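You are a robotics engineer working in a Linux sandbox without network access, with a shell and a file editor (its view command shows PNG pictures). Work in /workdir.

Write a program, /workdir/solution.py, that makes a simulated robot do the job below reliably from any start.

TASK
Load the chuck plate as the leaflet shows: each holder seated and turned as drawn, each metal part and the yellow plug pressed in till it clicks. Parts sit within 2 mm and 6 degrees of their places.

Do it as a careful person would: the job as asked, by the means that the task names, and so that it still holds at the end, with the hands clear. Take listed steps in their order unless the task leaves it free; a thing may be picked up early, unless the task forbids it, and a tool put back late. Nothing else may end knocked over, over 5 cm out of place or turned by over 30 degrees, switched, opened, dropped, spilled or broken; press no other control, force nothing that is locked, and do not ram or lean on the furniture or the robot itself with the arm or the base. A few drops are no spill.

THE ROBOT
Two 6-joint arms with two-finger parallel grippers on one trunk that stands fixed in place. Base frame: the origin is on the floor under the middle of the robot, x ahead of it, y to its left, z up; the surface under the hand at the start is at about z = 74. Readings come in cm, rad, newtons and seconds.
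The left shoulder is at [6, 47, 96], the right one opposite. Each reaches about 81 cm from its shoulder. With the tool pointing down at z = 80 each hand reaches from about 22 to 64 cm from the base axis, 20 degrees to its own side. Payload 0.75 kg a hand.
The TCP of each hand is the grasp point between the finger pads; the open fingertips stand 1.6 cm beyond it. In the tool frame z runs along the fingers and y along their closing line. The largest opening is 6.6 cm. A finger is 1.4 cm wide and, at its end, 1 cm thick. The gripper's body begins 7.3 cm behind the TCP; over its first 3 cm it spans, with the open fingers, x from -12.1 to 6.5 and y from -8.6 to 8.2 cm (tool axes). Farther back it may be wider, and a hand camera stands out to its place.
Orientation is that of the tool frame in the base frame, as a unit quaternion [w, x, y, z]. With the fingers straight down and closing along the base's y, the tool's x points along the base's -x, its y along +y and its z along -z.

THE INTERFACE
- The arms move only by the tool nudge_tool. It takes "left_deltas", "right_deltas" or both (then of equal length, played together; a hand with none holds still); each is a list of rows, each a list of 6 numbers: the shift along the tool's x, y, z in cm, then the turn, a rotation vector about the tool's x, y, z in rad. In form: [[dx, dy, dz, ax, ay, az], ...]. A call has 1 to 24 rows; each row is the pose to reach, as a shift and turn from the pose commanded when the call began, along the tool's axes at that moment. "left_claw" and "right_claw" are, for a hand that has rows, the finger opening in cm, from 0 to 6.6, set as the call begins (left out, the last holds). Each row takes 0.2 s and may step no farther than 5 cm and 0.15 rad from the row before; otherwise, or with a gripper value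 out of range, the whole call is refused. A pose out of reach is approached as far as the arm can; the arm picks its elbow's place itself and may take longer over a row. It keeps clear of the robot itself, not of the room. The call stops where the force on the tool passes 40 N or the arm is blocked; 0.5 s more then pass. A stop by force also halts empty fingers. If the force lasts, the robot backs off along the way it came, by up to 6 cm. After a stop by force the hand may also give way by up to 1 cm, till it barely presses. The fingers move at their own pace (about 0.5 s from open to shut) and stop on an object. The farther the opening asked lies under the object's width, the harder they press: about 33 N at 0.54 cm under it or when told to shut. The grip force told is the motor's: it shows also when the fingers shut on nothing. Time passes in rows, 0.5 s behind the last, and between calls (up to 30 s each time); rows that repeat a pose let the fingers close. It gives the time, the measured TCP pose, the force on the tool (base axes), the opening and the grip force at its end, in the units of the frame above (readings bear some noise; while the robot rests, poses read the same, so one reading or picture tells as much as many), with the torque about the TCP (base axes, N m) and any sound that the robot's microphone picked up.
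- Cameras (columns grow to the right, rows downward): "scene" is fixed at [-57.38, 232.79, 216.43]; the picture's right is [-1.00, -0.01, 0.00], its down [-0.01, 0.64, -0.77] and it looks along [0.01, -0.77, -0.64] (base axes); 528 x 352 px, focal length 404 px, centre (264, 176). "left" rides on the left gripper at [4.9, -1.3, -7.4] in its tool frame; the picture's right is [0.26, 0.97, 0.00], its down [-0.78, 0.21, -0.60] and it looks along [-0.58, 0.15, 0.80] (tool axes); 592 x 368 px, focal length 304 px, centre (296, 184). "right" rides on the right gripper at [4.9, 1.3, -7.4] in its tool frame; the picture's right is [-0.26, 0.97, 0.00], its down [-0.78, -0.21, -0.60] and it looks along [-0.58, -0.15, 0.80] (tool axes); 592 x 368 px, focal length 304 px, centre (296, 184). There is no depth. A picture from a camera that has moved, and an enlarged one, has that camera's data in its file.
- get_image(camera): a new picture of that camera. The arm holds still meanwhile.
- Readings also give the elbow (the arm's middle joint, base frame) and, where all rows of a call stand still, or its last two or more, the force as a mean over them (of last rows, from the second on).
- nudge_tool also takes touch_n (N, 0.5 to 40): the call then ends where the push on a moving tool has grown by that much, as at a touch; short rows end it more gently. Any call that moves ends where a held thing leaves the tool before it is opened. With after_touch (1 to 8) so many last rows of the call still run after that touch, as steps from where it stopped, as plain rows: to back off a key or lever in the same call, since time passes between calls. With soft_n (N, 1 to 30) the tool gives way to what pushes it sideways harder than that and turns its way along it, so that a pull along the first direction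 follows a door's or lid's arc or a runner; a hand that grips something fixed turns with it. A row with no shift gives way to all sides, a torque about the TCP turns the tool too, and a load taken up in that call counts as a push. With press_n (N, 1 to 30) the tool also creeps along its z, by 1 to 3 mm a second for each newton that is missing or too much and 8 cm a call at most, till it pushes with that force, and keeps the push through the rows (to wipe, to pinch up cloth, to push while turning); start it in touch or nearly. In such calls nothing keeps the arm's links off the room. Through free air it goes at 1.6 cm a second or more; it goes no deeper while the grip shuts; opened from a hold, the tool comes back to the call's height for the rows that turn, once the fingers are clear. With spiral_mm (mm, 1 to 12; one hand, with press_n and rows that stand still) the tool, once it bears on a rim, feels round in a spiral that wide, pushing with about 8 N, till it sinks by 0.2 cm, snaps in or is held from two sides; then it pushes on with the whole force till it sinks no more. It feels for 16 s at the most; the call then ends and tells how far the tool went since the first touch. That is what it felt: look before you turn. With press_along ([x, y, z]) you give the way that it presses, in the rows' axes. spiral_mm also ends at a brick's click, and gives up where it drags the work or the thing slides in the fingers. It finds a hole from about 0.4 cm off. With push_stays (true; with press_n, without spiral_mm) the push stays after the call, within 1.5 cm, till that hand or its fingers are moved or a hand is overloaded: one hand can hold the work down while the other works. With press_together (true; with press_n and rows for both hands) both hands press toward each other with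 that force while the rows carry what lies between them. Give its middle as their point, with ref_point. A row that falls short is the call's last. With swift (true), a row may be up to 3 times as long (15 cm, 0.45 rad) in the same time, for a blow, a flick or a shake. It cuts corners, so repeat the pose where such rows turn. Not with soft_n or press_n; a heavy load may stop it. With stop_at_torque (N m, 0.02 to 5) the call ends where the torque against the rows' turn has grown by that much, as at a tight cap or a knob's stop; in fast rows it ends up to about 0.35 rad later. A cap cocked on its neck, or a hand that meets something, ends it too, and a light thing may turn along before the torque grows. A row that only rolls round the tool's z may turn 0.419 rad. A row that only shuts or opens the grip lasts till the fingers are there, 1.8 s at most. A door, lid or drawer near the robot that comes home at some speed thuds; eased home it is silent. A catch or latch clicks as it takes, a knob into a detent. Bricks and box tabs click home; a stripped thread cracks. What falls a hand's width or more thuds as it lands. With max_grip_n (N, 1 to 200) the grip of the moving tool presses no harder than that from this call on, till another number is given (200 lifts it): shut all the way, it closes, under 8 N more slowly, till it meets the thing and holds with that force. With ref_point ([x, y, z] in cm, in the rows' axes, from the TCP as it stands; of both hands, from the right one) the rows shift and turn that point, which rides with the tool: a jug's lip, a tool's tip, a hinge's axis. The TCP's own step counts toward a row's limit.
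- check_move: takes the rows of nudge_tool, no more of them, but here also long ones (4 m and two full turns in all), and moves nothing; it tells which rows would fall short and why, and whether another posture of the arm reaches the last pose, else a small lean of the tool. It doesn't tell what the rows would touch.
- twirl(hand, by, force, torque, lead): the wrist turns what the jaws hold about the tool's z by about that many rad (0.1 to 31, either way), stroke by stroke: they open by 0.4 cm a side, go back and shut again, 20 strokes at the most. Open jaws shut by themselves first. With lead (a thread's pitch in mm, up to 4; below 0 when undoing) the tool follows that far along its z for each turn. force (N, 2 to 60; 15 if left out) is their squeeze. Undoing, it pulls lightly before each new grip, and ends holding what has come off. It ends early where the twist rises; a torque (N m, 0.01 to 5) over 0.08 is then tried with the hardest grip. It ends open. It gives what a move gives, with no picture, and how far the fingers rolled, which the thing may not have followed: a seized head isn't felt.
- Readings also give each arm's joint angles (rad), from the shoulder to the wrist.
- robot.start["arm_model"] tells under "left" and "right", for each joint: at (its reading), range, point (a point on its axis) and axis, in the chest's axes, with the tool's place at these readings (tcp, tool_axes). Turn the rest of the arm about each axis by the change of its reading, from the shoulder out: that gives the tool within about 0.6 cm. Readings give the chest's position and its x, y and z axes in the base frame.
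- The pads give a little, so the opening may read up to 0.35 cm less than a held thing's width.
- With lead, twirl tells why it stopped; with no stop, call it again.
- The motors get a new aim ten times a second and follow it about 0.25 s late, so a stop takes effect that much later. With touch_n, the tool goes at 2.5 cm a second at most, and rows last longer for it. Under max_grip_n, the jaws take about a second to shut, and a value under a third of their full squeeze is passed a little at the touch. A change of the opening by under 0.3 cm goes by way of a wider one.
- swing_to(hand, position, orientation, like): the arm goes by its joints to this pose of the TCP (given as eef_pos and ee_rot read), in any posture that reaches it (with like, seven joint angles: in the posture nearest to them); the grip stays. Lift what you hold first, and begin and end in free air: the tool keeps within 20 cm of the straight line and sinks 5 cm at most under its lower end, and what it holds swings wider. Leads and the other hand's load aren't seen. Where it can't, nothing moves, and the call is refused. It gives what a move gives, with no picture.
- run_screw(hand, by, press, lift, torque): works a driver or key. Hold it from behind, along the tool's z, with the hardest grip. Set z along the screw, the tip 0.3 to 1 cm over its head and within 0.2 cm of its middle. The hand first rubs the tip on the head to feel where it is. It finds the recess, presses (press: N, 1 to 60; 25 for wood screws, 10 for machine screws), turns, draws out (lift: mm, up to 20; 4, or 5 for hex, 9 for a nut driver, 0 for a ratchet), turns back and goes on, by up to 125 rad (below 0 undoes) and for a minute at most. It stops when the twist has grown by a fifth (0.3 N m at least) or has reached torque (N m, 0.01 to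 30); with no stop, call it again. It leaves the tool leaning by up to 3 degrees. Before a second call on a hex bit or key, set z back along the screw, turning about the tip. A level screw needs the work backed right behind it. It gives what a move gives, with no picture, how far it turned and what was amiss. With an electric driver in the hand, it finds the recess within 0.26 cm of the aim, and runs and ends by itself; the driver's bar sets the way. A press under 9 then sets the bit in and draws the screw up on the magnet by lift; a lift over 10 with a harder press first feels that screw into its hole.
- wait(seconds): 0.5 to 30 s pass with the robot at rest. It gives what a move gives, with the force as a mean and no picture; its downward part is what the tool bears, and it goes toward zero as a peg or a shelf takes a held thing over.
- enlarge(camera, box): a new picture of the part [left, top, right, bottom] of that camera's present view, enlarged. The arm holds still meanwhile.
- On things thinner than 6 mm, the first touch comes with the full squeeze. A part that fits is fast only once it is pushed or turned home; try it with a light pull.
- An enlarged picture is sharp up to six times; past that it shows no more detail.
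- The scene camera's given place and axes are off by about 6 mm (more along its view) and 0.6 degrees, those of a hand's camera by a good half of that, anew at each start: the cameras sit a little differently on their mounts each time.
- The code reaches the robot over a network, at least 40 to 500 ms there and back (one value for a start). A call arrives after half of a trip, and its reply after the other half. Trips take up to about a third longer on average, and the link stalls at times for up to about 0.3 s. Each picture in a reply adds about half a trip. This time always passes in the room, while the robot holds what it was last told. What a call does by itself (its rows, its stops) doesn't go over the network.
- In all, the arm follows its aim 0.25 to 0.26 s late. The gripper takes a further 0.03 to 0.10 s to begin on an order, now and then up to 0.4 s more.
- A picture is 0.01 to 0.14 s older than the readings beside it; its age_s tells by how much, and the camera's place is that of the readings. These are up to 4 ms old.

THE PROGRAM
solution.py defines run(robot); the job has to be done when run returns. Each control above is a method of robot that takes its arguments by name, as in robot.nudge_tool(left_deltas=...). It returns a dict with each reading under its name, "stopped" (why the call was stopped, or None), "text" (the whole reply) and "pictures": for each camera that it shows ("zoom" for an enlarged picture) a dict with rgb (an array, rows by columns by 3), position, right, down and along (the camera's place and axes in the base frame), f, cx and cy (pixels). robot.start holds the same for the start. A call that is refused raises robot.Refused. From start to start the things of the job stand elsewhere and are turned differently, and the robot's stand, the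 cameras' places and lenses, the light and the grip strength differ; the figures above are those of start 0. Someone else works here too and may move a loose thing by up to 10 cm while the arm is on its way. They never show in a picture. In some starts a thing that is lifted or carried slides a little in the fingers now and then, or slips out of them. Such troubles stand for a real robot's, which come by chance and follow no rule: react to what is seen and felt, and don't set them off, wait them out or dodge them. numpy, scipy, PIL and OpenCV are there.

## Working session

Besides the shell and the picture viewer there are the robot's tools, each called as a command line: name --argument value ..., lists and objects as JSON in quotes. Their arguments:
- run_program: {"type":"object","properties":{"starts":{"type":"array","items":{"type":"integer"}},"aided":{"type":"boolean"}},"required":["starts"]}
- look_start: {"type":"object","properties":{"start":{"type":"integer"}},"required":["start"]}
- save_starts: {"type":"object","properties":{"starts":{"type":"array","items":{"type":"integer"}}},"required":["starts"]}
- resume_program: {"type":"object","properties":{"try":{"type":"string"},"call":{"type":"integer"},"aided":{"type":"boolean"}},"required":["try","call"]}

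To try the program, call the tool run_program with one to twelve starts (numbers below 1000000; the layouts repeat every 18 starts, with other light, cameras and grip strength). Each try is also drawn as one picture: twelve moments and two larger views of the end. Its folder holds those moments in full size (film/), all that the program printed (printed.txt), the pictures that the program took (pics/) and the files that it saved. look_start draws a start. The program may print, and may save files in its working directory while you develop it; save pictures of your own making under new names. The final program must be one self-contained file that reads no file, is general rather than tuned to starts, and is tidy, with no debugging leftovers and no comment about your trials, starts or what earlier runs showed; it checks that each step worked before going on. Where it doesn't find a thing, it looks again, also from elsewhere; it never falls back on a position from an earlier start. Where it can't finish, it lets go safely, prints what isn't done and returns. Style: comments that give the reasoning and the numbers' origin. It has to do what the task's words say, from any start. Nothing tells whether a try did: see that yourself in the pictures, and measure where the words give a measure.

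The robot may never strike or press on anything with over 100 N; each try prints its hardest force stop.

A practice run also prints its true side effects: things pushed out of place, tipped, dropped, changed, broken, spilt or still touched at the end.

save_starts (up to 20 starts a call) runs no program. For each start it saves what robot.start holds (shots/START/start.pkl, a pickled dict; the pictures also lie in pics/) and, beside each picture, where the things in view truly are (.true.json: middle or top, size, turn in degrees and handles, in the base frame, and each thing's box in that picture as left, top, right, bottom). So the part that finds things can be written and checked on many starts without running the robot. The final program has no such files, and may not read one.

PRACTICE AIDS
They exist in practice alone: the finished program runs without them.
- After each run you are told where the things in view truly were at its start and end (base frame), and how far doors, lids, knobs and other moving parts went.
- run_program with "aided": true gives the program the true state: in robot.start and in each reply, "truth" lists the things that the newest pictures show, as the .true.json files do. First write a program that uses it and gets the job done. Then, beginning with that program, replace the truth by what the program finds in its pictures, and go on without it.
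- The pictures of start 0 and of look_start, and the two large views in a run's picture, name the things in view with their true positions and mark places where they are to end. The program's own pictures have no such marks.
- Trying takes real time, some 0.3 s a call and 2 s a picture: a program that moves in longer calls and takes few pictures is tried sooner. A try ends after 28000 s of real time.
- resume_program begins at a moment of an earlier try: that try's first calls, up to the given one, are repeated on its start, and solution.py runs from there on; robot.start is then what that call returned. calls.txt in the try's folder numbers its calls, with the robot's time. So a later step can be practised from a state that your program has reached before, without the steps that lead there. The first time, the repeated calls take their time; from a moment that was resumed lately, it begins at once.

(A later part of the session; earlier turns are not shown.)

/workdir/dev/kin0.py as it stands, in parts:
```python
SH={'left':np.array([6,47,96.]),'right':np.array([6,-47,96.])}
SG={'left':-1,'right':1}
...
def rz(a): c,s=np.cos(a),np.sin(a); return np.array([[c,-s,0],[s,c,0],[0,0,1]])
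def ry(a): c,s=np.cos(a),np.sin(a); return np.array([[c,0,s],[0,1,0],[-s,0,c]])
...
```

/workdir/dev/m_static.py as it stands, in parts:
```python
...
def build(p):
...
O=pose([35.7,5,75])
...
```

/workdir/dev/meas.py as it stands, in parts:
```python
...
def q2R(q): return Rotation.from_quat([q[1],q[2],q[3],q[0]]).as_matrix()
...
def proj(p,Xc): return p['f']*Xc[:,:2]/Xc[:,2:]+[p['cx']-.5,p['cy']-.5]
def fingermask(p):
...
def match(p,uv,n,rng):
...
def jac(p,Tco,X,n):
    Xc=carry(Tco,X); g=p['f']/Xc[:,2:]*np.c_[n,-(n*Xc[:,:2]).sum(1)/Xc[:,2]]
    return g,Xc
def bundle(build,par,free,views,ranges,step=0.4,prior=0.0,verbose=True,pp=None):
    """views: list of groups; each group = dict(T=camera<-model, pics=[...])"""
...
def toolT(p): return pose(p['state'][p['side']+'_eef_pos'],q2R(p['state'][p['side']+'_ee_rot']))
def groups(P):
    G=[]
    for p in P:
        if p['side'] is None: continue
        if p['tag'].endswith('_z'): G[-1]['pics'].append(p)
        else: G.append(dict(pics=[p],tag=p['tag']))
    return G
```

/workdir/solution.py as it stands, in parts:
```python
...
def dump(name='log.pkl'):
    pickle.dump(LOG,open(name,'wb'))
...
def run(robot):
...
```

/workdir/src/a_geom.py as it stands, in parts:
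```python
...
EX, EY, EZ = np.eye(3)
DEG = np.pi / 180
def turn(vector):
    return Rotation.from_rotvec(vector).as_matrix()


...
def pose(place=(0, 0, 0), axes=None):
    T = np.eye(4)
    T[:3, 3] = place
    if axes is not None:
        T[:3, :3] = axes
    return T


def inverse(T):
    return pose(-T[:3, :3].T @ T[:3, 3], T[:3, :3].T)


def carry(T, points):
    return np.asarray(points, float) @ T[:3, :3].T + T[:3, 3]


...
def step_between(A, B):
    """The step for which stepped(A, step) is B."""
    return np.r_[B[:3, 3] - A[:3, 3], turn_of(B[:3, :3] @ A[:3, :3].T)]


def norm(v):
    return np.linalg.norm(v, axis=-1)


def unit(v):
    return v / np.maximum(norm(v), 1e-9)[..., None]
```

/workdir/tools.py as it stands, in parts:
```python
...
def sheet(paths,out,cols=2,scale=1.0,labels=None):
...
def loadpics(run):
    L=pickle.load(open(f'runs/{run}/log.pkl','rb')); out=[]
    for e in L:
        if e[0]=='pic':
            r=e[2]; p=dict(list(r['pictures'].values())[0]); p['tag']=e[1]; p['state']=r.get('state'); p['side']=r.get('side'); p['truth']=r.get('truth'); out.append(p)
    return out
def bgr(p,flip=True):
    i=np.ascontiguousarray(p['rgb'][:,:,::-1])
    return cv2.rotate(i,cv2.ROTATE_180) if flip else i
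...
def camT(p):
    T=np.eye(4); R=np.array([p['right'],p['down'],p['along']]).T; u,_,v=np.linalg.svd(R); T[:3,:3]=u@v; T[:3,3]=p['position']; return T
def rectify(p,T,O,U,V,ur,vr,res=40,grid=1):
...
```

View /workdir/tmp/a.png

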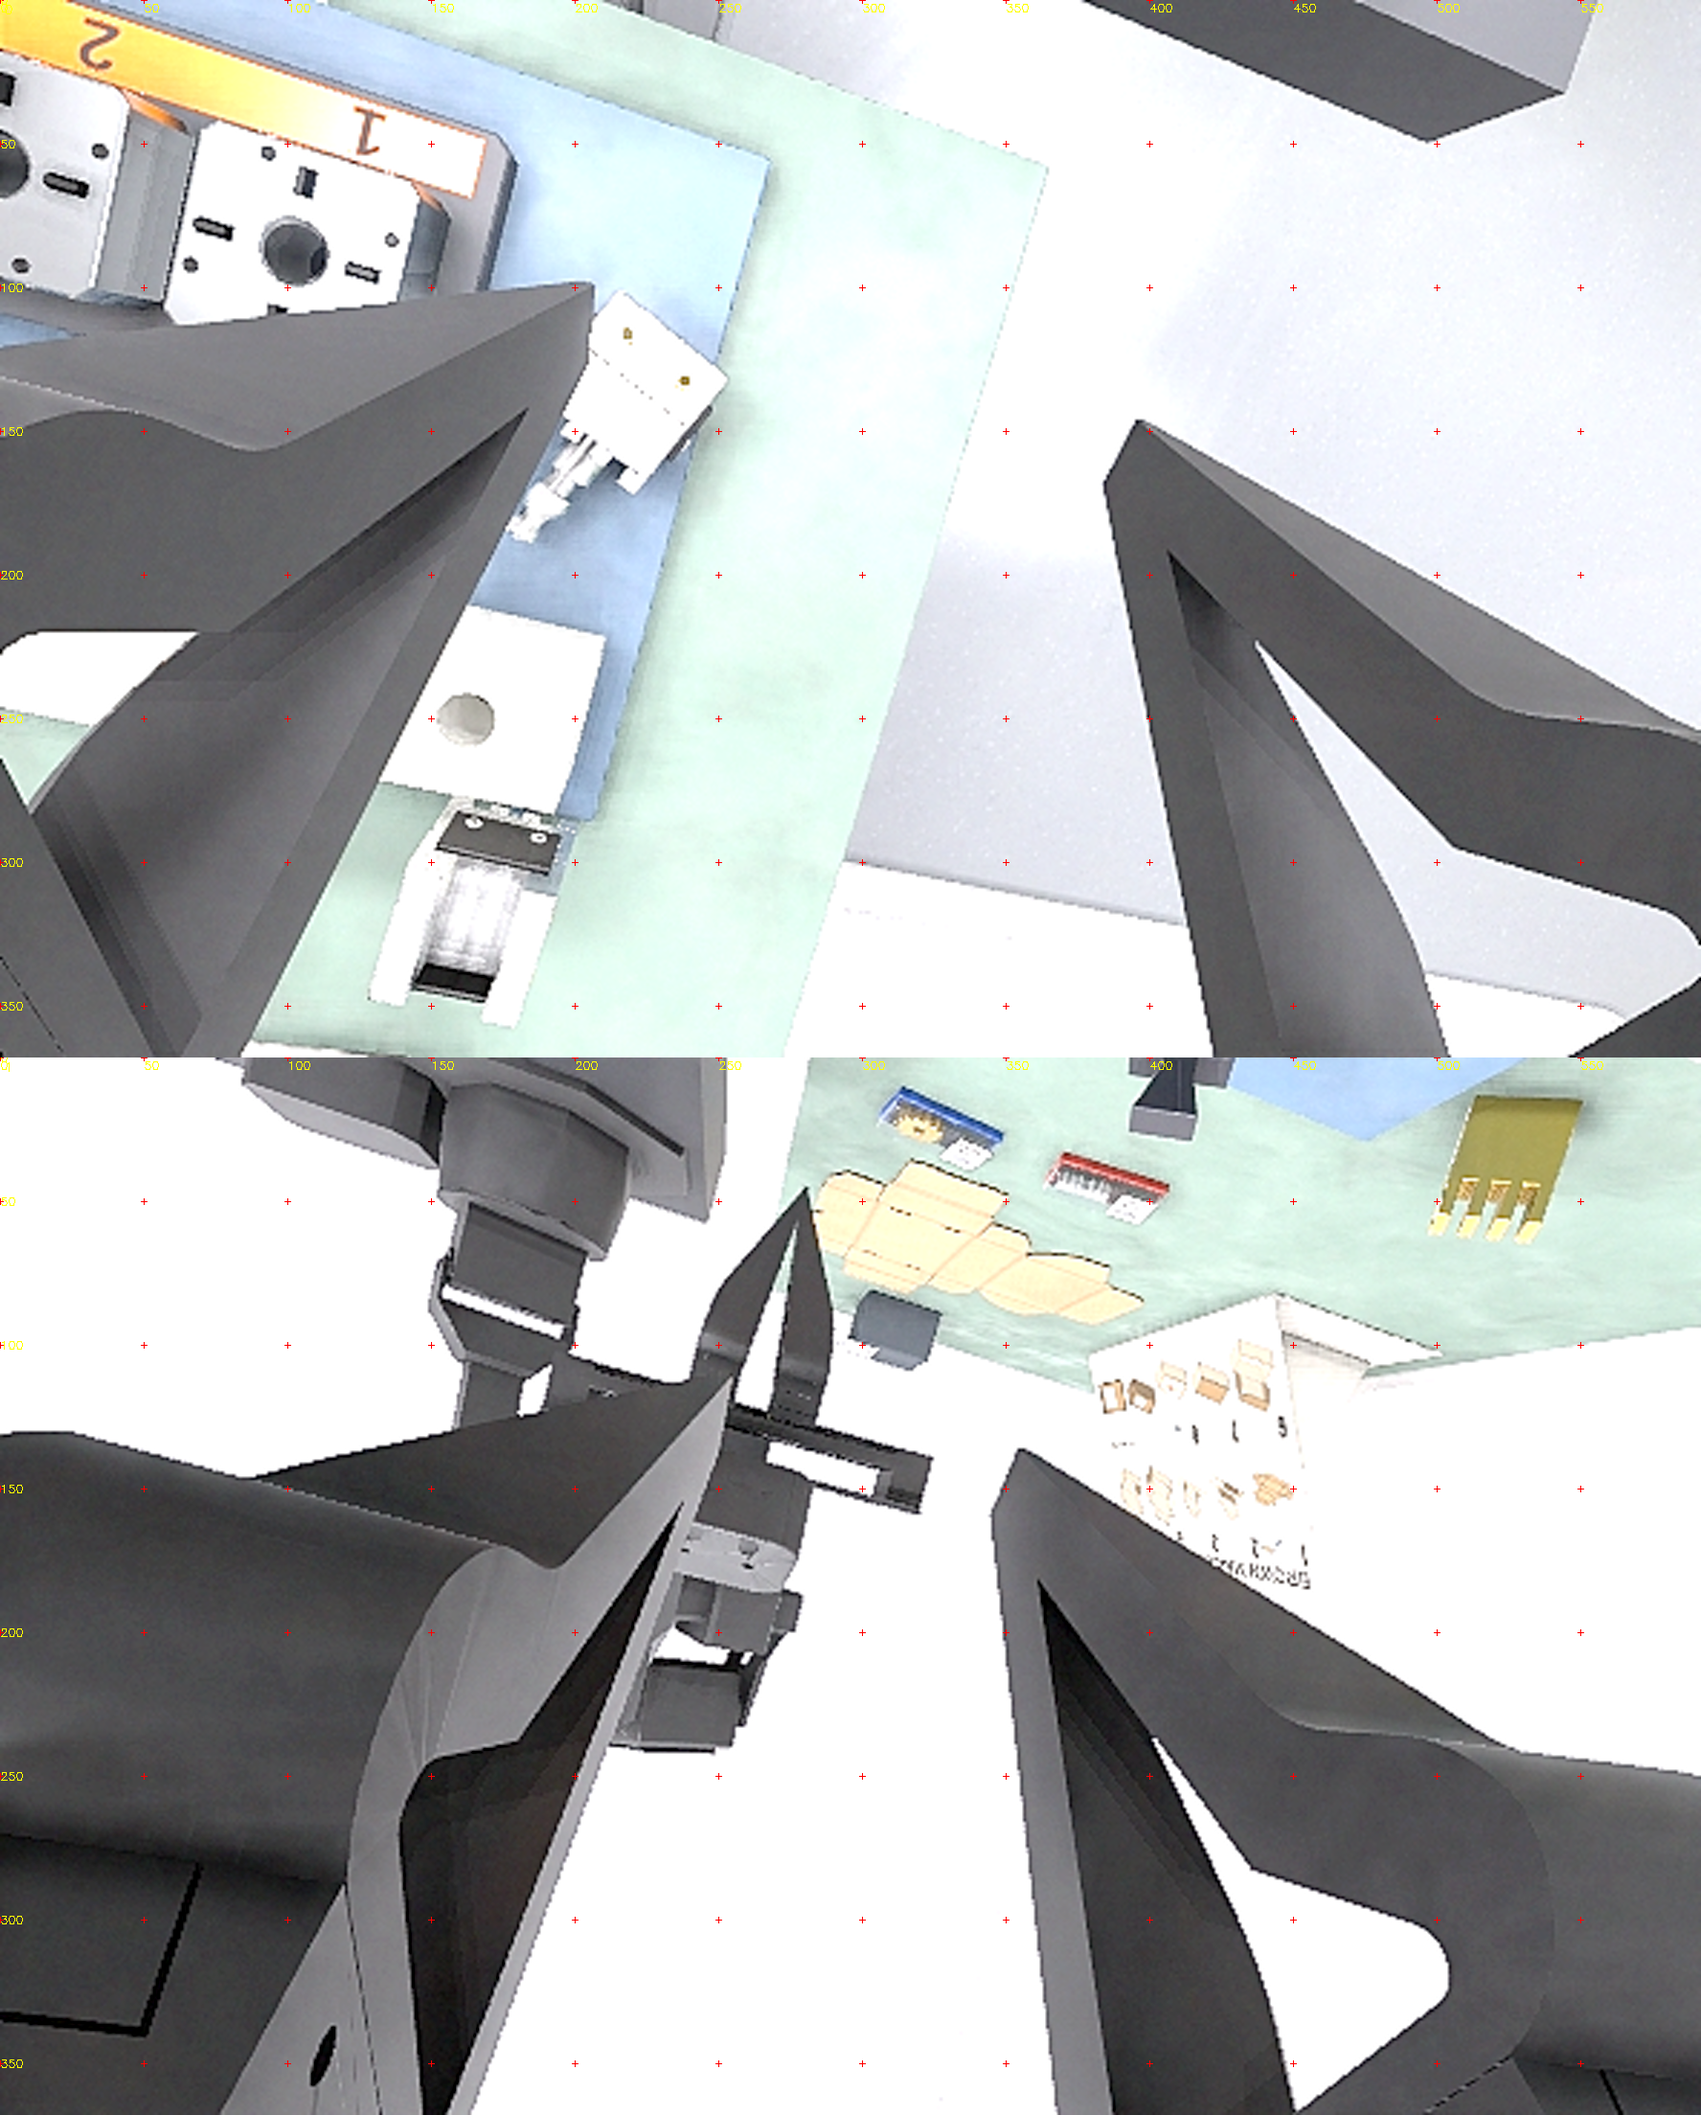

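```bash
cd /workdir; cat > tmp/r.py <<'EOF'
import sys; sys.path.insert(0,'dev')
from meas import *
from scipy.optimize import least_squares
E=pose([4.87,-1.3,-7.42],np.array([[0.256,0.967,0],[-0.776,0.206,-0.597],[-0.577,0.153,0.803]]).T)
S=2.929
obs={'tipnear':[(6.56,-1,606,289),(6.56,1,1159,428),(3.5,-1,746,326),(3.5,1,1038,397)],
'tipout':[(6.56,-1,594,287),(6.56,1,1169,429)],
'tipfar':[(6.56,-1,601,364),(6.56,1,1125,494),(3.5,-1,736,402),(3.5,1,1010,467)],
'apex':[(6.56,-1,538,416),(6.56,1,1191,559),(3.5,-1,696,453),(3.5,1,1057,528)],
'holekink':[(6.56,-1,236,643),(6.56,1,1482,862),(3.5,-1,527,696),(3.5,1,1276,826)],
'nearkink':[(6.56,-1,265,460),(6.56,1,1540,727),(3.5,-1,565,520),(3.5,1,1320,675)],
'bulge':[(3.5,-1,490,498),(3.5,1,1440,697)],'root':[(3.5,-1,353,838),(3.5,1,1540,1022)]}
def pr(X):
    c=carry(inverse(E),X); return 304*c[:2]/c[2]+[296,184]
for k,o in obs.items():
    f=lambda x:np.concatenate([pr([x[0],x[3]+s*(w/2+x[1]),x[2]])-np.array([u,v])/S for w,s,u,v in o]+[[x[3]*1]])
    r=least_squares(f,[0,0,0,0]); print(k,r.x,np.abs(r.fun).max())
lines={'farinner':[(6.56,-1,245,1077),(6.56,1,1237,1077),(3.5,-1,478,1077),(3.5,1,1079,1077)],'outer':[(6.56,-1,0,353),(6.56,1,1700,742),(3.5,-1,255,429),(3.5,1,1535,703)]}
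for k,o in lines.items():
    a=np.array([-.6,0,1.6]) if k=='farinner' else np.array([.6,.1,1.6])
    def f(x):
        out=[]
        for w,s,u,v in o:
            A=pr([x[2],s*(w/2+x[3]),1.6]);B=pr([x[0],s*(w/2+x[1]),-2]); d=unit(B-A); out.append((np.array([u,v])/S-A)@[-d[1],d[0]])
        return np.r_[out,(x[2]-a[0])*30,(x[3]-a[1])*30]
    r=least_squares(f,[0,0,0,0]); print(k,r.x,np.abs(r.fun).max())
# orthographic-ish views of the other hand
P={p['tag']:p for p in loadpics('005_start0')}
L=pickle.load(open('runs/005_start0/log.pkl','rb')); oth={e[1]:e[2].get('other') for e in L if e[0]=='pic'}
ims=[]
for t,U,off in (('grip_0_6.6_z',EX,3.8*EY),('grip_90_6.6_z',EY,0*EX),('grip_90_0.0_z',EY,0*EX),('grip_0_2.0_z',EX,0*EY)):
    p=P[t]; o=oth[t]; TR=pose(o['right_eef_pos'],q2R(o['right_ee_rot']))
    TL=toolT(p); cam=TL@pose([0.25,-0.2,-0.6],turn(np.array([0,0,-3.85])*DEG))@inverse(TL)@camT(p)
    q=dict(p); q['rgb']=(255*np.clip(p['rgb']/150.,0,1)).astype(np.uint8)
    ims.append(rectify(q,inverse(TR)@cam,off,U,EZ,(-14,10),(-22,4),32,2))
sheet(ims,'tmp/a.png',2)
EOF
python3 tmp/r.py
```

```text
tipnear [ 0.707 -0.039  1.833  0.141] 0.5899012439956977
tipout [ 1.122 -0.246  0.923 -0.   ] 0.1107630348996338
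tipfar [-0.186 -0.078  1.732  0.146] 1.89670877465052
apex [0.071 0.143 0.114 0.137] 0.8486034236214266
holekink [ 0.808  0.602 -3.924  0.151] 0.3548816557820089
nearkink [ 1.778  0.529 -3.544  0.141] 1.9826889976225743
bulge [ 2.445  0.541 -4.332  0.   ] 0.5464160457298419
root [ 2.001  0.524 -5.684  0.   ] 2.0447719260259873
farinner [-1.428  0.222 -0.592  0.018] 5.275511596145896
outer [1.459 1.578 0.596 0.099] 2.4075196634648504
```

View /workdir/tmp/a.png

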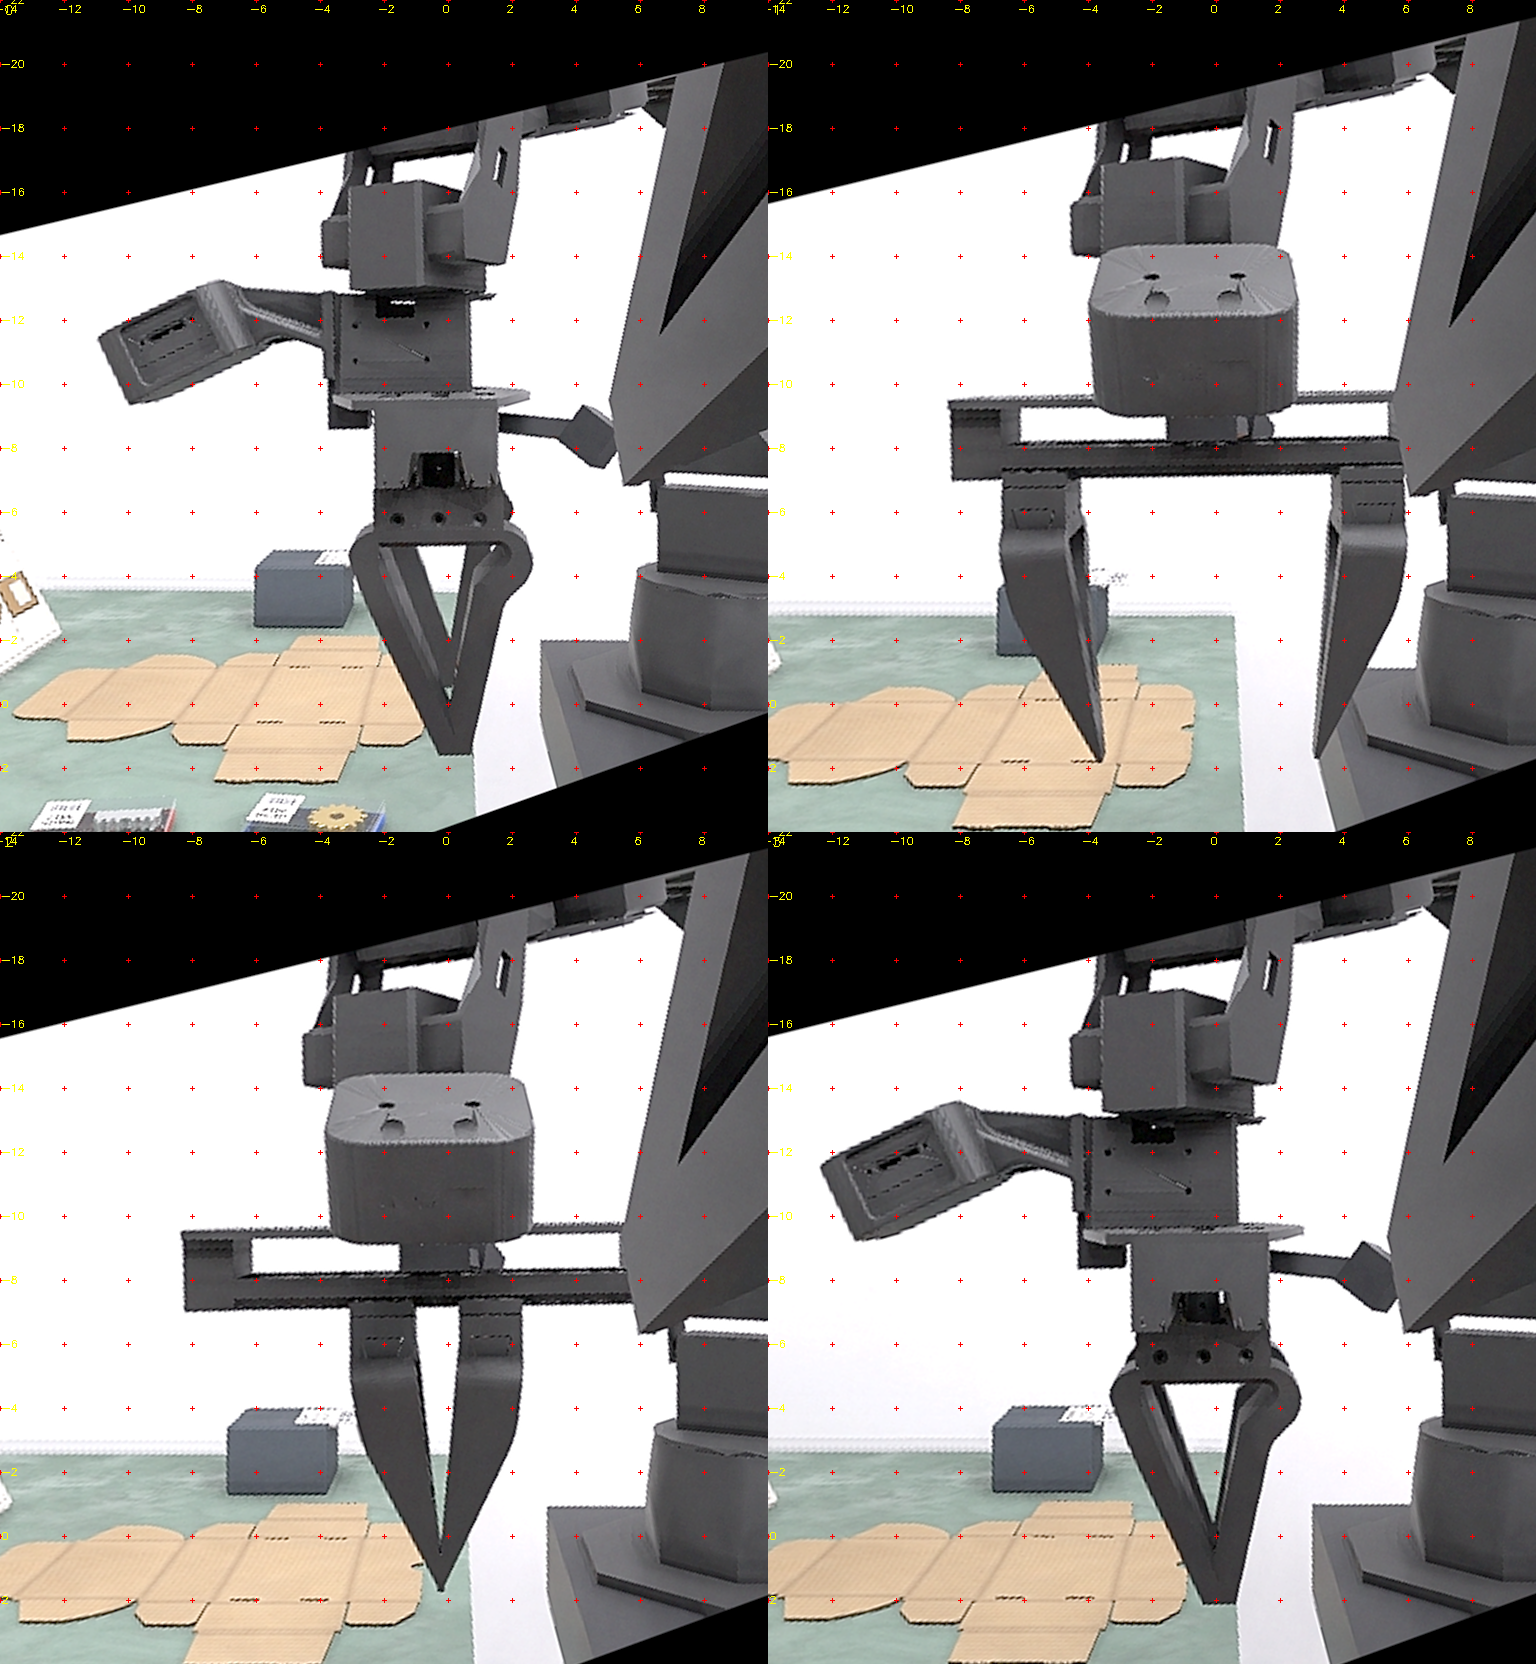

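```bash
cd /workdir; cat > tmp/r.py <<'EOF'
import sys; sys.path.insert(0,'dev')
from m_static import *
exec(open('dev/lib0.py').read()); exec(open('dev/kin0.py').read())
TT,par=pickle.load(open('tmp/T.pkl','rb'))
P={p['tag']:p for p in loadpics('004_start0')+loadpics('005_start0')}
for side in ('left','right'):
    Es=[]
    for s in range(18):
        d=pickle.load(open(f'shots/{s}/start.pkl','rb')); Es.append(inverse(pose(d[side+'_eef_pos'],q2R(d[side+'_ee_rot'])))@camT(d['pictures'][side]))
    Es=np.array(Es); np.set_printoptions(precision=4); print(Es.mean(0)[:3],Es.std(0)[:3,3])
    Es=np.array([inverse(toolT(p))@camT(p) for p in P.values() if p['side']==side]);  print(Es.mean(0)[:3],Es.std(0)[:3,3])
np.set_printoptions(precision=2)
def chain(side,q):
    s=SG[side]; R0=rz(s*q[0]); R1=R0@ry(q[1]); R2=R1@ry(q[2]); R3=R2@rz(s*q[3]); R4=R3@ry(q[4]); R=R4@rz(s*q[5])
    el=SH[side]+R1@[5.96,0,30]; wr=el+R2[:,2]*30
    return np.array([SH[side],SH[side],el,wr,wr,wr]),np.array([s*EZ,R0[:,1],R0[:,1],s*R2[:,2],R3[:,1],s*R[:,2]]),R,el,wr
for side in ('left','right'):
    A=[];b=[];tags=[]
    for t,T in TT.items():
        p=P[t]
        if p['side']!=side or t.startswith('h_up'): continue
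        q=np.array(p['state'][side+'_joint angles'])[[0,1,3,4,5,6]]; pt,ax,R,el,wr=chain(side,q)
        c=camT(p); true=O@inverse(T); s=step_between(c,true)
        J=np.vstack([np.cross(ax,c[:3,3]-pt).T,ax.T])
        masses=[(0.8,(SH[side]+el)/2+0,1),(0.75,(el+wr)/2,2),(0.75,wr+R@[-1.2,0,9],5)]
        tau=np.array([sum(m*9.81*np.cross(x-pt[j],-EZ)@ax[j]/100 for m,x,k in masses if k>=j) for j in range(6)])
        Rr=np.zeros((6,6)); Rr[:3,:3]=R; Rr[3:,3:]=R*DEG
        A.append(np.c_[J*DEG,Rr,(J*tau*DEG)[:,1:],(J*np.tanh(tau/0.05)*DEG)[:,3:]]); b.append(s); tags.append((t,tau))
    W=np.array([1/.06]*3+[1/(.12*DEG)]*3)
    for name,pr in (('offs',[3]*6+[.35]*6+[1e-4]*8),('grav',[3]*6+[.35]*6+[.5,.5,2,2,2]+[1e-4]*3),('lash',[3]*6+[.35]*6+[.5,.5,2,2,2]+[.5]*3)):
        AA=np.vstack([a*W[:,None] for a in A]+[np.diag(1/np.array(pr))]); bb=np.r_[np.concatenate([x*W for x in b]),np.zeros(len(pr))]
        x=np.linalg.lstsq(AA,bb,rcond=None)[0]; r=np.array([y-a@x for a,y in zip(A,b)])/[1,1,1,DEG,DEG,DEG]
        print(side,name,x,'rms',r.std(0))
    for t,y in zip(tags,r): print('  %-18s'%t[0],t[1],y)
EOF
python3 tmp/r.py
```

```text
[[ 0.2564 -0.7757 -0.5767  4.8758]
 [ 0.9666  0.2056  0.1531 -1.3074]
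 [-0.0001 -0.5967  0.8025 -7.4286]] [0.065  0.0535 0.0191]
[[ 0.2571 -0.775  -0.5773  4.8446]
 [ 0.9664  0.2061  0.1537 -1.3343]
 [-0.0002 -0.5974  0.8019 -7.3849]] [0.0599 0.064  0.049 ]
[[-0.2564 -0.7757 -0.5767  4.8531]
 [ 0.9666 -0.2056 -0.1532  1.293 ]
 [ 0.0002 -0.5967  0.8025 -7.4443]] [0.0255 0.0137 0.0191]
[[-0.2553 -0.7756 -0.5772  4.8547]
 [ 0.9668 -0.2051 -0.1522  1.291 ]
 [-0.0003 -0.5969  0.8023 -7.4239]] [0.0338 0.0353 0.0371]
left offs [-0.03  0.02 -0.28 -0.16  0.36  3.82  0.29 -0.22 -0.49  0.1  -0.1  -0.04 -0.   -0.    0.   -0.    0.    0.   -0.    0.  ] rms [0.09 0.09 0.07 0.23 0.17 0.06]
left grav [-0.04  0.07 -0.09 -0.1   0.41  3.81  0.27 -0.22 -0.47  0.09 -0.17 -0.04 -0.01 -0.06  0.95 -0.02  0.07  0.   -0.    0.  ] rms [0.09 0.1  0.08 0.21 0.14 0.06]
left lash [-0.04  0.06 -0.23 -0.08  0.42  3.79  0.28 -0.23 -0.47  0.12 -0.15 -0.04 -0.01 -0.02  0.02  0.72  0.06  0.18 -0.12  0.08] rms [0.1  0.1  0.08 0.2  0.13 0.06]
  wide_35_0_10       [ 0.    2.93  3.28 -0.01 -0.03  0.  ] [ 0.17 -0.01  0.14  0.22  0.16 -0.01]
  wide_35_0_30       [ 0.    5.59  3.06 -0.07 -0.24  0.  ] [-0.12 -0.2   0.05  0.42 -0.13 -0.01]
  wide_35_-60.0_0    [ 0.    3.87  3.36 -0.06  0.07  0.  ] [-0.01  0.03  0.01 -0.05  0.08  0.05]
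  wide_20_0_10       [ 0.    4.59  3.29 -0.02 -0.02  0.  ] [ 0.14 -0.13  0.08  0.19  0.22  0.04]
  wide_20_0_30       [ 0.    6.79  3.09 -0.14 -0.2  -0.  ] [-0.19 -0.09 -0.02  0.15 -0.2  -0.03]
  wide_20_-60.0_0    [ 0.    5.42  3.38 -0.03  0.07  0.  ] [-0.03  0.06 -0.01 -0.18  0.1   0.08]
  wide_8_0_10        [ 0.    6.41  3.22 -0.02 -0.01 -0.  ] [ 0.11 -0.01  0.06 -0.06  0.2   0.01]
  wide_8_-60.0_0     [ 0.    6.99  3.36 -0.01  0.08  0.  ] [-0.11  0.1  -0.06 -0.25 -0.12 -0.06]
  h_ly_0_45          [0.   2.17 3.1  0.19 0.14 0.  ] [-0.    0.14  0.02 -0.07 -0.05 -0.15]
  h_ly_-90_45        [ 0.    4.49  2.94 -0.25 -0.06  0.  ] [0.09 0.01 0.1  0.21 0.07 0.02]
  h_ly_-150_50       [ 0.    6.98  3.1  -0.15 -0.17 -0.  ] [ 0.04 -0.04 -0.13 -0.07  0.19 -0.02]
  h_ly_90_60         [ 0.    5.72  3.05  0.08 -0.08 -0.  ] [ 0.06  0.21  0.09 -0.31  0.07  0.01]
  h_ly_0_85          [ 0.    5.93  2.95 -0.06 -0.17 -0.  ] [-0.01  0.14 -0.08 -0.26  0.02 -0.1 ]
  chuck_0_85         [ 0.    6.47  2.99 -0.1  -0.15 -0.  ] [-0.11  0.06 -0.11 -0.22 -0.12  0.01]
  chuck_-90_40       [ 0.    4.23  2.95 -0.29 -0.03  0.  ] [ 0.03 -0.01 -0.03 -0.03  0.04  0.01]
  chuck_0_45         [ 0.    3.54  3.09  0.23  0.06 -0.  ] [-0.02  0.01  0.04  0.03 -0.04 -0.09]
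right offs [-0.35  0.14 -0.42  0.83  0.58 -1.06  0.22 -0.29  0.41  0.07 -0.28  0.02 -0.   -0.   -0.    0.    0.   -0.   -0.    0.  ] rms [0.08 0.1  0.12 0.17 0.15 0.07]
right grav [-0.35  0.19  0.11  0.83  0.58 -1.06  0.22 -0.29  0.41  0.06 -0.27  0.02 -0.01 -0.17 -0.07  0.08  0.17 -0.   -0.    0.  ] rms [0.08 0.09 0.11 0.18 0.15 0.07]
right lash [-0.35  0.19  0.1   0.83  0.58 -1.05  0.22 -0.29  0.41  0.06 -0.27  0.02 -0.01 -0.17  0.09  0.09  0.15 -0.03 -0.    0.19] rms [0.08 0.09 0.11 0.18 0.15 0.07]
  wide_-35_0_10      [ 0.    2.88  3.29 -0.01 -0.02  0.  ] [ 0.05  0.2   0.35 -0.48  0.2  -0.1 ]
  wide_-35_0_30      [ 0.    5.56  3.06 -0.07 -0.24  0.  ] [-0.03  0.08  0.12 -0.32 -0.07  0.01]
  wide_-35_60.0_0    [ 0.    3.85  3.36 -0.06  0.06  0.  ] [-0.11  0.01 -0.03 -0.02 -0.09  0.  ]
  wide_-20_0_10      [ 0.    4.56  3.29 -0.02 -0.01  0.  ] [ 0.06  0.04  0.05 -0.1   0.13 -0.06]
  wide_-20_0_30      [ 0.    6.75  3.09 -0.14 -0.2   0.  ] [-0.05 -0.1  -0.    0.11 -0.1  -0.01]
  wide_-20_60.0_0    [ 0.    5.38  3.38 -0.03  0.08  0.  ] [-0.05  0.03 -0.09  0.04  0.01  0.01]
  wide_-5_0_10       [ 0.    6.94  3.15 -0.02 -0.01 -0.  ] [ 0.13  0.03  0.09 -0.02  0.27  0.  ]
  wide_-5_60.0_0     [ 0.    7.49  3.29 -0.01  0.09  0.  ] [0.   0.05 0.03 0.02 0.12 0.04]
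  punch_0_45         [ 0.    3.99  3.05  0.21  0.1  -0.  ] [ 0.04 -0.07 -0.1   0.15  0.   -0.07]
  punch_24_40        [ 0.    2.54  3.17  0.13  0.26 -0.  ] [-0.02 -0.05 -0.11  0.13 -0.01 -0.01]
  punch_114_40       [ 0.    6.32  3.05 -0.3  -0.12  0.  ] [ 0.1  -0.01  0.01  0.03  0.04  0.09]
  punch_160_50       [ 0.    7.91  3.15 -0.17 -0.15 -0.  ] [ 0.13  0.01 -0.05  0.02  0.16  0.19]
  punch_-66_60       [ 0.    6.46  3.13  0.09 -0.06 -0.  ] [-0.1  -0.28 -0.07  0.34 -0.22  0.12]
  punch_30_85        [ 0.    7.21  3.11 -0.02 -0.17  0.  ] [-0.17 -0.07 -0.13  0.21 -0.31  0.08]
  plug_90_40         [ 0.    6.74  3.21 -0.28  0.08  0.  ] [ 0.11 -0.02  0.    0.05  0.19  0.05]
  slit_0_45          [0.   7.75 3.44 0.24 0.13 0.  ] [ 0.05  0.02 -0.12 -0.02 -0.03 -0.01]
  slit_45_40         [ 0.    6.24  3.42  0.01  0.32 -0.  ] [-0.04  0.03  0.01 -0.01 -0.07 -0.08]
  slit_90_40         [ 0.    7.71  3.44 -0.29  0.13  0.  ] [-0.03  0.07  0.11 -0.09 -0.14  0.04]
```

```bash
cd /workdir
cat > src/b_shapes.py <<'EOF'


# ----------------------------------------------------------------------------------------------
# Shapes.  The kit's sizes are catalogue data of the job, measured in enlarged pictures against
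# the plate (37 x 11.6 cm).  Where the things stand is found anew in every run.
# ----------------------------------------------------------------------------------------------

def box(x, y, z):
    """Corners of a box.  Each side is a pair (from, to), or a half width."""
    spans = [(-s, s) if np.isscalar(s) else s for s in (x, y, z)]
    return np.array(list(itertools.product(*spans)), float)


def ring(radius, z, count=24):
    angle = np.arange(count) * 2 * np.pi / count
    return np.c_[radius * np.cos(angle), radius * np.sin(angle), np.full(count, float(z))]


def octagon(x, y, cut, heights):
    """Corners of an upright block with half widths x and y whose corners are cut off."""
    return np.vstack([box(x, y - cut, heights), box(x - cut, y, heights)])


def half_turned(points):
    return [points, points * [-1, -1, 1]]


def quarter_turned(points):
    return [points @ turn(EZ * k * np.pi / 2) for k in range(4)]


class Solids:
    """Convex solids, each held as the planes that bound it."""

    def __init__(self, corner_sets):
        self.corners = [np.asarray(c, float) for c in corner_sets]
        hulls = [np.unique(ConvexHull(c).equations.round(5), axis=0) for c in self.corners]
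        most = max(len(h) for h in hulls)
        self.planes = np.array([np.resize(h, (most, 4)) for h in hulls], np.float32)
        self.middles = np.array([(c.min(0) + c.max(0)) / 2 for c in self.corners])
        self.radii = np.array([norm(c - m).max() for c, m in zip(self.corners, self.middles)])

    def hide(self, eye, points):
        """Which points cannot be seen from the eye, since the line of sight enters a solid."""
        rays = points - eye
        lengths = norm(rays)
        along = np.clip(unit(rays) @ (self.middles - eye).T, 0, lengths[:, None])
        miss = ((self.middles - eye) ** 2).sum(1) - 2 * along * (
            unit(rays) @ (self.middles - eye).T) + along ** 2
        ray, solid = np.nonzero(miss < self.radii ** 2)
        planes = self.planes[solid]
        height = planes[..., :3] @ eye + planes[..., 3] + 0.03     # a solid's own skin hides nothing
        slope = np.einsum('kpj,kj->kp', planes[..., :3], rays[ray])
        cut = -height / np.where(np.abs(slope) < 1e-9, 1e-9, slope)
        enter = np.where(slope < -1e-9, cut, 0).max(1, initial=0)
        leave = np.where(slope >= -1e-9, cut, 1).min(1, initial=1)
        hidden = np.zeros(len(points), bool)
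        hidden[ray[enter < leave]] = True
        return hidden

    def gaps(self, points, within=3.0):
        """Each point's distance from the solids (a lower bound; below 0 inside), up to `within`."""
        flat = points.reshape(-1, 3).astype(np.float32)
        gaps = np.full(len(flat), within, np.float32)
        for planes, corners in zip(self.planes, self.corners):
            near = np.nonzero(((flat > corners.min(0) - within)
                               & (flat < corners.max(0) + within)).all(1))[0]
            if len(near):
                gaps[near] = np.minimum(gaps[near], (planes[:, :3] @ flat[near].T
                                                     + planes[:, 3:]).max(0))
        return gaps.reshape(points.shape[:-1])


class Shape:
    """The edges that a thing shows in a picture, and the solids that hide what lies behind it.

    Each edge point keeps its direction and the normals of the two faces that meet there.  An
    edge between faces of a round body shows only as the body's outline.
    """

    def __init__(self, spacing):
        self.spacing = spacing
        self.rows, self.pieces, self.cores = [], [], []

    def edge(self, a, b, one, other, outline_only=False, piece=-1):
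        length = norm(b - a)
        count = max(1, round(min(length / self.spacing, 12 + length / 0.8)))
        for part in (np.arange(count) + 0.5) / count:
            self.rows.append(np.r_[a + part * (b - a), (b - a) / length, one, other,
                                   outline_only, length / count, piece])

    def mark(self, loop, normal):
        """An outline drawn on a face, such as a screw's head or the rim of a hole."""
        for a, b in zip(loop, np.roll(loop, 1, axis=0)):
            self.edge(a, b, normal, normal)

    def disc(self, middle, normal, radius, count=12):
        across = unit(np.cross(normal, [0.3, 0.5, 0.7]))
        axes = np.c_[across, np.cross(normal, across), normal]
        # The polygon's sides are sampled in their middles, which are to lie on the circle.
        self.mark(ring(radius / np.cos(np.pi / count), 0, count) @ axes.T + middle, normal)

    def solid(self, corners, bevel=0.0, core=None):
        """A convex piece.  A bevel shows as two edges close together, and both are kept."""
        if bevel:
            inner = corners - bevel * np.sign((corners - corners.mean(0)).round(6))
            core = corners - 0.5 * (corners - inner) if core is None else core
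            corners = (inner[:, None] + bevel * np.vstack([np.eye(3), -np.eye(3)])).reshape(-1, 3)
        hull = ConvexHull(corners)
        for k, neighbours in enumerate(hull.neighbors):
            for m in neighbours[neighbours > k]:
                one, other = hull.equations[[k, m], :3]
                a, b = corners[np.intersect1d(hull.simplices[k], hull.simplices[m])]
                if one @ other < 0.9999 and norm(b - a) > max(0.1, 1.5 * bevel):
                    self.edge(a, b, one, other, one @ other > 0.9, len(self.pieces))
        self.pieces.append(hull.equations)
        self.cores.append(corners if core is None else core)

    def lathe(self, *profile):
        """A convex round piece about the z axis, from pairs of radius and height."""
        ends = (max(profile, key=lambda p: (p[1], p[0])), min(profile, key=lambda p: (p[1], -p[0])),
                max(profile))
        self.solid(np.vstack([ring(r * 1.005, z) for r, z in profile]),
                   core=np.vstack([ring(r, z, 8) for r, z in ends]))

    def finish(self):
        rows = np.array(self.rows)
        for k, planes in enumerate(self.pieces):       # seams between pieces are no edges
            buried = (rows[:, :3] @ planes[:, :3].T + planes[:, 3]).max(1) < -0.02
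            rows = rows[~buried | (rows[:, 14] == k)]
        self.points, self.tangents, self.one, self.other = np.split(rows[:, :12], 4, axis=1)
        self.outline_only, self.lengths = rows[:, 12] > 0, rows[:, 13]
        self.solids = Solids(self.cores)
        return self

    def facing(self, eye):
        """Which edge points can show from the eye, going by their faces alone."""
        rays = eye - self.points
        one, other = (rays * self.one).sum(1) > 0, (rays * self.other).sum(1) > 0
        return np.where(self.outline_only, one != other, one | other)


# The board's frame: its origin lies on the board under the plate's middle, x points away from
# the orange strip and y from chuck 4 to chuck 1.
BOARD_X, BOARD_Y, BOARD_THICK = (-8.7, 21.3), (-32.0, 28.0), 1.0
STRIP_X, STRIP_Y, PLATE_TOP, CHUCK_TOP = (-5.42, -3.22), 17.5, 1.6, 5.2
CHUCKS = {number: np.array([0.8, 22.5 - 9.0 * number, CHUCK_TOP]) for number in (1, 2, 3, 4)}
RACK = box((12.8, 18.8), (0.5, 26.5), (0, 4.8))
RACK_HOLES = [np.array([15.8, y, 4.8]) for y in (4.5, 13.5, 22.5)]
STAND = box((-2.2, 2.8), (-29.5, -24.5), (0, 2.2))


def board_shape(p=dict(pb=0.1, pc=0.6, cw=3.5, cc=0.5, cb=0.08, h1=1.15, h2=0.97, hd=0.18, q0=1.9, q1=2.9, qw=0.26, qt=0.08, qs=0.33, qz=0.55, sr=0.24, sa=2.9, sb=1.352, sz=0.02,
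                       cz=0.0, pz=1.6, rz=4.8, tz=2.2, s0=-5.42, s1=-3.22, sy=17.5, rh=1.06, cx=0.0, rb=0.08)):
    g = type('o', (), p)
    shape = Shape(0.35)
    shape.solid(box(BOARD_X, BOARD_Y, (-BOARD_THICK, 0)))
    shape.solid(octagon(5.8, 18.5, g.pc, (0, g.pz)), g.pb)
    shape.mark(box((g.s0, g.s1), g.sy, (g.pz,) * 2)[[0, 2, 6, 4]], EZ)
    for top in CHUCKS.values():
        top = top + [g.cx, 0, g.cz]
        shape.solid(octagon(g.cw, g.cw, g.cc, (g.pz - top[2], 0)) + top, g.cb)
        shape.disc(top, EZ, g.h1, 20)
        shape.disc(top - [0, 0, g.hd], EZ, g.h2, 16)
        prism = np.vstack([box((g.q0, g.q1), g.qw, (0, g.qs)), box((g.q0, g.q1), g.qt, (0, g.qz))])
        for corners in quarter_turned(prism):
            shape.solid(corners + top)
        for screw in quarter_turned(np.array([g.sa, g.sb, g.sz])):
            shape.disc(screw + top, EZ, g.sr, 8)
    shape.solid(box((12.8, 18.8), (0.5, 26.5), (0, g.rz)))
    for hole in RACK_HOLES:
        shape.disc(hole * [1, 1, 0] + [0, 0, g.rz], EZ, g.rh, 16)
    shape.solid(box((-2.2, 2.8), (-29.5, -24.5), (0, g.tz)))
    shape.disc(np.array([0.3, -27, g.tz]), EZ, g.rh, 16)
    return shape.finish()


def holder_shape(p=dict(w=2.5, l=2.5, si=1.325, top=5.0, fl=2.6, bot=0.1, b=0.08, pw=2.0, p0=1.2, p1=3.8, pt=2.8, pb=0.04, rz=4.0, ry=1.3, r1=0.38, r2=0.2, ro=0.02, sx=1.2, sz=1.85, sr=0.3, so=0.03,
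                        f0=1.7, fz=-0.6, t0=0.33, t1=0.98, tz=-0.5, ti=1.8, a1=0.8, z1=-1.9, a2=0.5, z2=-2.7, a3=0.8, z3=-3.2, a4=0.4, z4=-4.1, a5=0.55, z5=-4.7, a6=0.45)):
    g = type('o', (), p)
    shape = Shape(0.22)
    shape.solid(box(g.w, g.l, (g.bot, g.fl)), g.b)
    for jaw in half_turned(box((g.si, g.w), g.l, (g.fl, g.top))):
        shape.solid(jaw, g.b)
    for cheek in half_turned(box(g.pw, (g.l, g.pt), (g.p0, g.p1))):
        shape.solid(cheek)
    for side, other in itertools.product((-1, 1), repeat=2):
        for radius in (g.r1, g.r2):
            shape.disc(np.array([side * (g.w + g.ro), other * g.ry, g.rz]), side * EX, radius, 10)
        shape.disc(np.array([other * g.sx, side * (g.pt + g.so), g.sz]), side * EY, g.sr, 8)
    for feet in (box((g.f0, g.w), (g.f0, g.w), (g.fz, g.bot)), box((g.ti, g.w), (g.t0, g.t1), (g.tz, g.bot)),
                 box((g.ti, g.w), (-g.t1, -g.t0), (g.tz, g.bot))):
        for foot in quarter_turned(feet):
            shape.solid(foot)
    shape.lathe((g.a1, g.bot), (g.a1, g.z1))
    shape.lathe((g.a2, g.z1), (g.a2, g.z2))
    shape.lathe((g.a3, g.z2), (g.a3, g.z3), (g.a4, g.z4))
    shape.lathe((g.a4, g.z4), (g.a5, g.z5), (g.a6, -5.0))
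    return shape.finish()


def slit_shape(p=dict(w=1.3, l=2.45, h=5.1, z0=4.2, dz=0.89, r=0.11, b=0.0)):
    g = type('o', (), p)
    shape = Shape(0.22)
    shape.solid(box(g.w, g.l, g.h), g.b)
    for side, row in itertools.product((-1, 1), range(6)):
        shape.disc(np.array([side * g.w, 0, g.z0 - g.dz * row]), side * EX, g.r, 4)
    return shape.finish()


def comb_shape(p=dict(w=1.3, l=2.45, h=3.3, root=1.3, t=0.35, b=0.06)):
    g = type('o', (), p)
    shape = Shape(0.22)
    shape.solid(box(g.w, g.l, (-g.h, g.root)), g.b)
    for y in np.linspace(-1, 1, 4) * (g.l - g.t):
        shape.solid(box(g.w, (y - g.t, y + g.t), (g.root - 0.3, g.h)), g.b)
    return shape.finish()


def punch_shape(p=dict(w=1.3, l=2.45, h=3.8, sh=1.0, n=0.8, nz=1.8, hd=1.6, b=0.06)):
    g = type('o', (), p)
    shape = Shape(0.22)
    shape.solid(box(g.w, g.l, (-g.h, g.sh)), g.b)
    shape.solid(box(g.w, g.n, (g.sh - 0.3, g.nz + 0.3)), g.b)
    shape.solid(np.vstack([box(g.w, g.n, (g.nz, g.nz)), box(g.w, g.hd, (g.h, g.h))]), g.b)
    return shape.finish()


def plug_shape(p=dict(k=1.1, kb=0.1, top=2.0, f=1.5, f1=0.0, f0=-0.4, s=0.9, sb=0.1, o=-1.1)):
    g = type('o', (), p)
    shape = Shape(0.22)
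    shape.lathe((g.k, g.f1), (g.k, g.top - g.kb), (g.k - g.kb, g.top))
    shape.lathe((g.f, g.f0), (g.f, g.f1))
    shape.lathe((g.s - g.sb, -2.0), (g.s, -2.0 + g.sb), (g.s, g.f0))
    return shape.finish()
EOF
cat > dev/m2.py <<'EOF'
import sys; sys.path.insert(0,'/workdir/dev')
import meas
from meas import *
from scipy.spatial import cKDTree
exec(open('/workdir/src/b_shapes.py').read())
def vis(p,Tco,S):
    X=S.points; eye=inverse(Tco)[:3,3]
    Xc=carry(Tco,X); ok=(Xc[:,2]>2)&S.facing(eye); uv=proj(p,np.where(ok[:,None],Xc,1))
    ok&=(uv[:,0]>3)&(uv[:,0]<588)&(uv[:,1]>3)&(uv[:,1]<364)
    if 'fm' not in p: p['fm']=fingermask(p)
    i=np.nonzero(ok)[0]; i=i[~p['fm'][uv[i,1].astype(int),uv[i,0].astype(int)]]
    i=i[~S.solids.hide(eye,X[i])]
    t=unit(proj(p,carry(Tco,X[i]+0.01*S.tangents[i]))-uv[i])
    return i,uv[i],np.c_[-t[:,1],t[:,0]]
def bundle2(build,par,free,views,ranges,pp=1,common=False):
    for rng in ranges:
        S=build(par); X=S.points; dX=[]
        for k in free:
            S2=build({**par,k:par[k]+1e-4}); d,j=cKDTree(np.c_[S2.points,S2.one+S2.other]).query(np.c_[X,S.one+S.other]); dX.append(np.where(d[:,None]<2e-3,(S2.points[j]-X)/1e-4,0))
        nf=len(free); H=np.zeros((nf+6*len(views),)*2); B=np.zeros(len(H))
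        for vi,v in enumerate(views):
            ix=np.r_[np.arange(nf),nf+6*(0 if common else vi)+np.arange(6)]; rs=[]
            for p in v['pics']:
                i,uv,n=vis(p,v['T'],S)
                if len(i)<3: continue
                k=max(1,p['f']/304)**0.5
                off,w=match(p,uv,n,max(2,int(rng*k))); g,Xc=jac(p,v['T'],X[i],n); g=g@v['T'][:3,:3]
                J=np.column_stack([(g*d[i]).sum(1) for d in dX]+[g,np.cross(X[i],g)])
                w=w/(1+(off/(0.3*rng*k))**2)
                H[np.ix_(ix,ix)]+=J.T@(J*w[:,None]); B[ix]+=J.T@(w*off); rs+=list(np.abs(off[w>0]))
            v['res']=(len(rs),round(float(np.median(rs)),2) if rs else 0)
        H[np.arange(nf,len(H)),np.arange(nf,len(H))]+=np.tile([3,3,3,100,100,100],len(views))*pp
        H[np.arange(nf),np.arange(nf)]+=300
        d=np.linalg.solve(H,B)
        for k,x in zip(free,d): par[k]+=x
        for vi,v in enumerate(views):
            s=d[nf+6*(0 if common else vi):][:6]; v['T']=v['T']@pose(s[:3],turn(s[3:]))
    if free: print(' '.join('%s=%.3f'%(k,par[k]) for k in free))
def ov(p,Tco,S,scale=2):
    i,uv,n=vis(p,Tco,S)
    im=cv2.resize(bgr(p,False),None,fx=scale,fy=scale,interpolation=cv2.INTER_CUBIC); im=(255*(im/255.)**0.75).astype(np.uint8)
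    for u in (uv+.5)*scale-.5: im[int(round(u[1])):int(round(u[1]))+2,int(round(u[0])):int(round(u[0]))+2]=(0,0,255)
    return im
O=pose([35.7,5,75])
if __name__=='__main__':
    TT,_=pickle.load(open('tmp/T.pkl','rb'))
    ALL=groups(loadpics('005_start0')+loadpics('004_start0'))
    G=[g for g in ALL if g['tag'] in TT]
    for g in G: g['T']=TT[g['tag']]
    par=dict(board_shape.__defaults__[0])
    bundle2(board_shape,par,[],G,[3,2]); bundle2(board_shape,par,list(par),G,[3,2,2,2,1.5,1.5])
    print([g['res'] for g in G])
    pickle.dump(({g['tag']:g['T'] for g in G},par),open('tmp/T2.pkl','wb'))
    S=board_shape(par); print(len(S.points))
    sheet([ov(g['pics'][-1],g['T'],S,1.5) for g in G if g['tag'] in ('wide_8_0_10','chuck_0_85','chuck_0_45','chuck_-90_40')],'tmp/a.png',2)
EOF
time python3 dev/m2.py
```

```text
pb=0.039 pc=0.548 cw=3.475 cc=0.459 cb=0.020 h1=1.087 h2=0.970 hd=0.180 q0=1.867 q1=2.786 qw=0.244 qt=0.099 qs=0.282 qz=0.556 sr=0.229 sa=2.903 sb=1.354 sz=0.013 cz=-0.009 pz=1.556 rz=4.725 tz=2.113 s0=-5.422 s1=-3.209 sy=17.500 rh=1.052 cx=-0.003 rb=0.080
[(973, 0.21), (795, 0.33), (788, 0.17), (1615, 0.16), (1283, 0.38), (1266, 0.26), (2102, 0.18), (1199, 0.26), (556, 0.27), (378, 0.38), (802, 0.2), (993, 0.22), (729, 0.35), (1219, 0.24), (1750, 0.26), (1397, 0.26), (182, 0.11), (385, 0.65), (743, 0.32), (189, 0.3), (813, 0.26), (2437, 0.31), (2002, 0.32), (593, 0.51), (571, 0.31), (1436, 0.34), (3270, 0.26), (1971, 0.25), (740, 0.31), (844, 0.34), (2531, 0.4), (1317, 0.37), (461, 0.38), (593, 0.3), (1227, 0.37), (586, 0.26), (666, 0.32), (1006, 0.47)]
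4128
real	1m20.174s
user	1m35.585s
sys	0m0.970s
```

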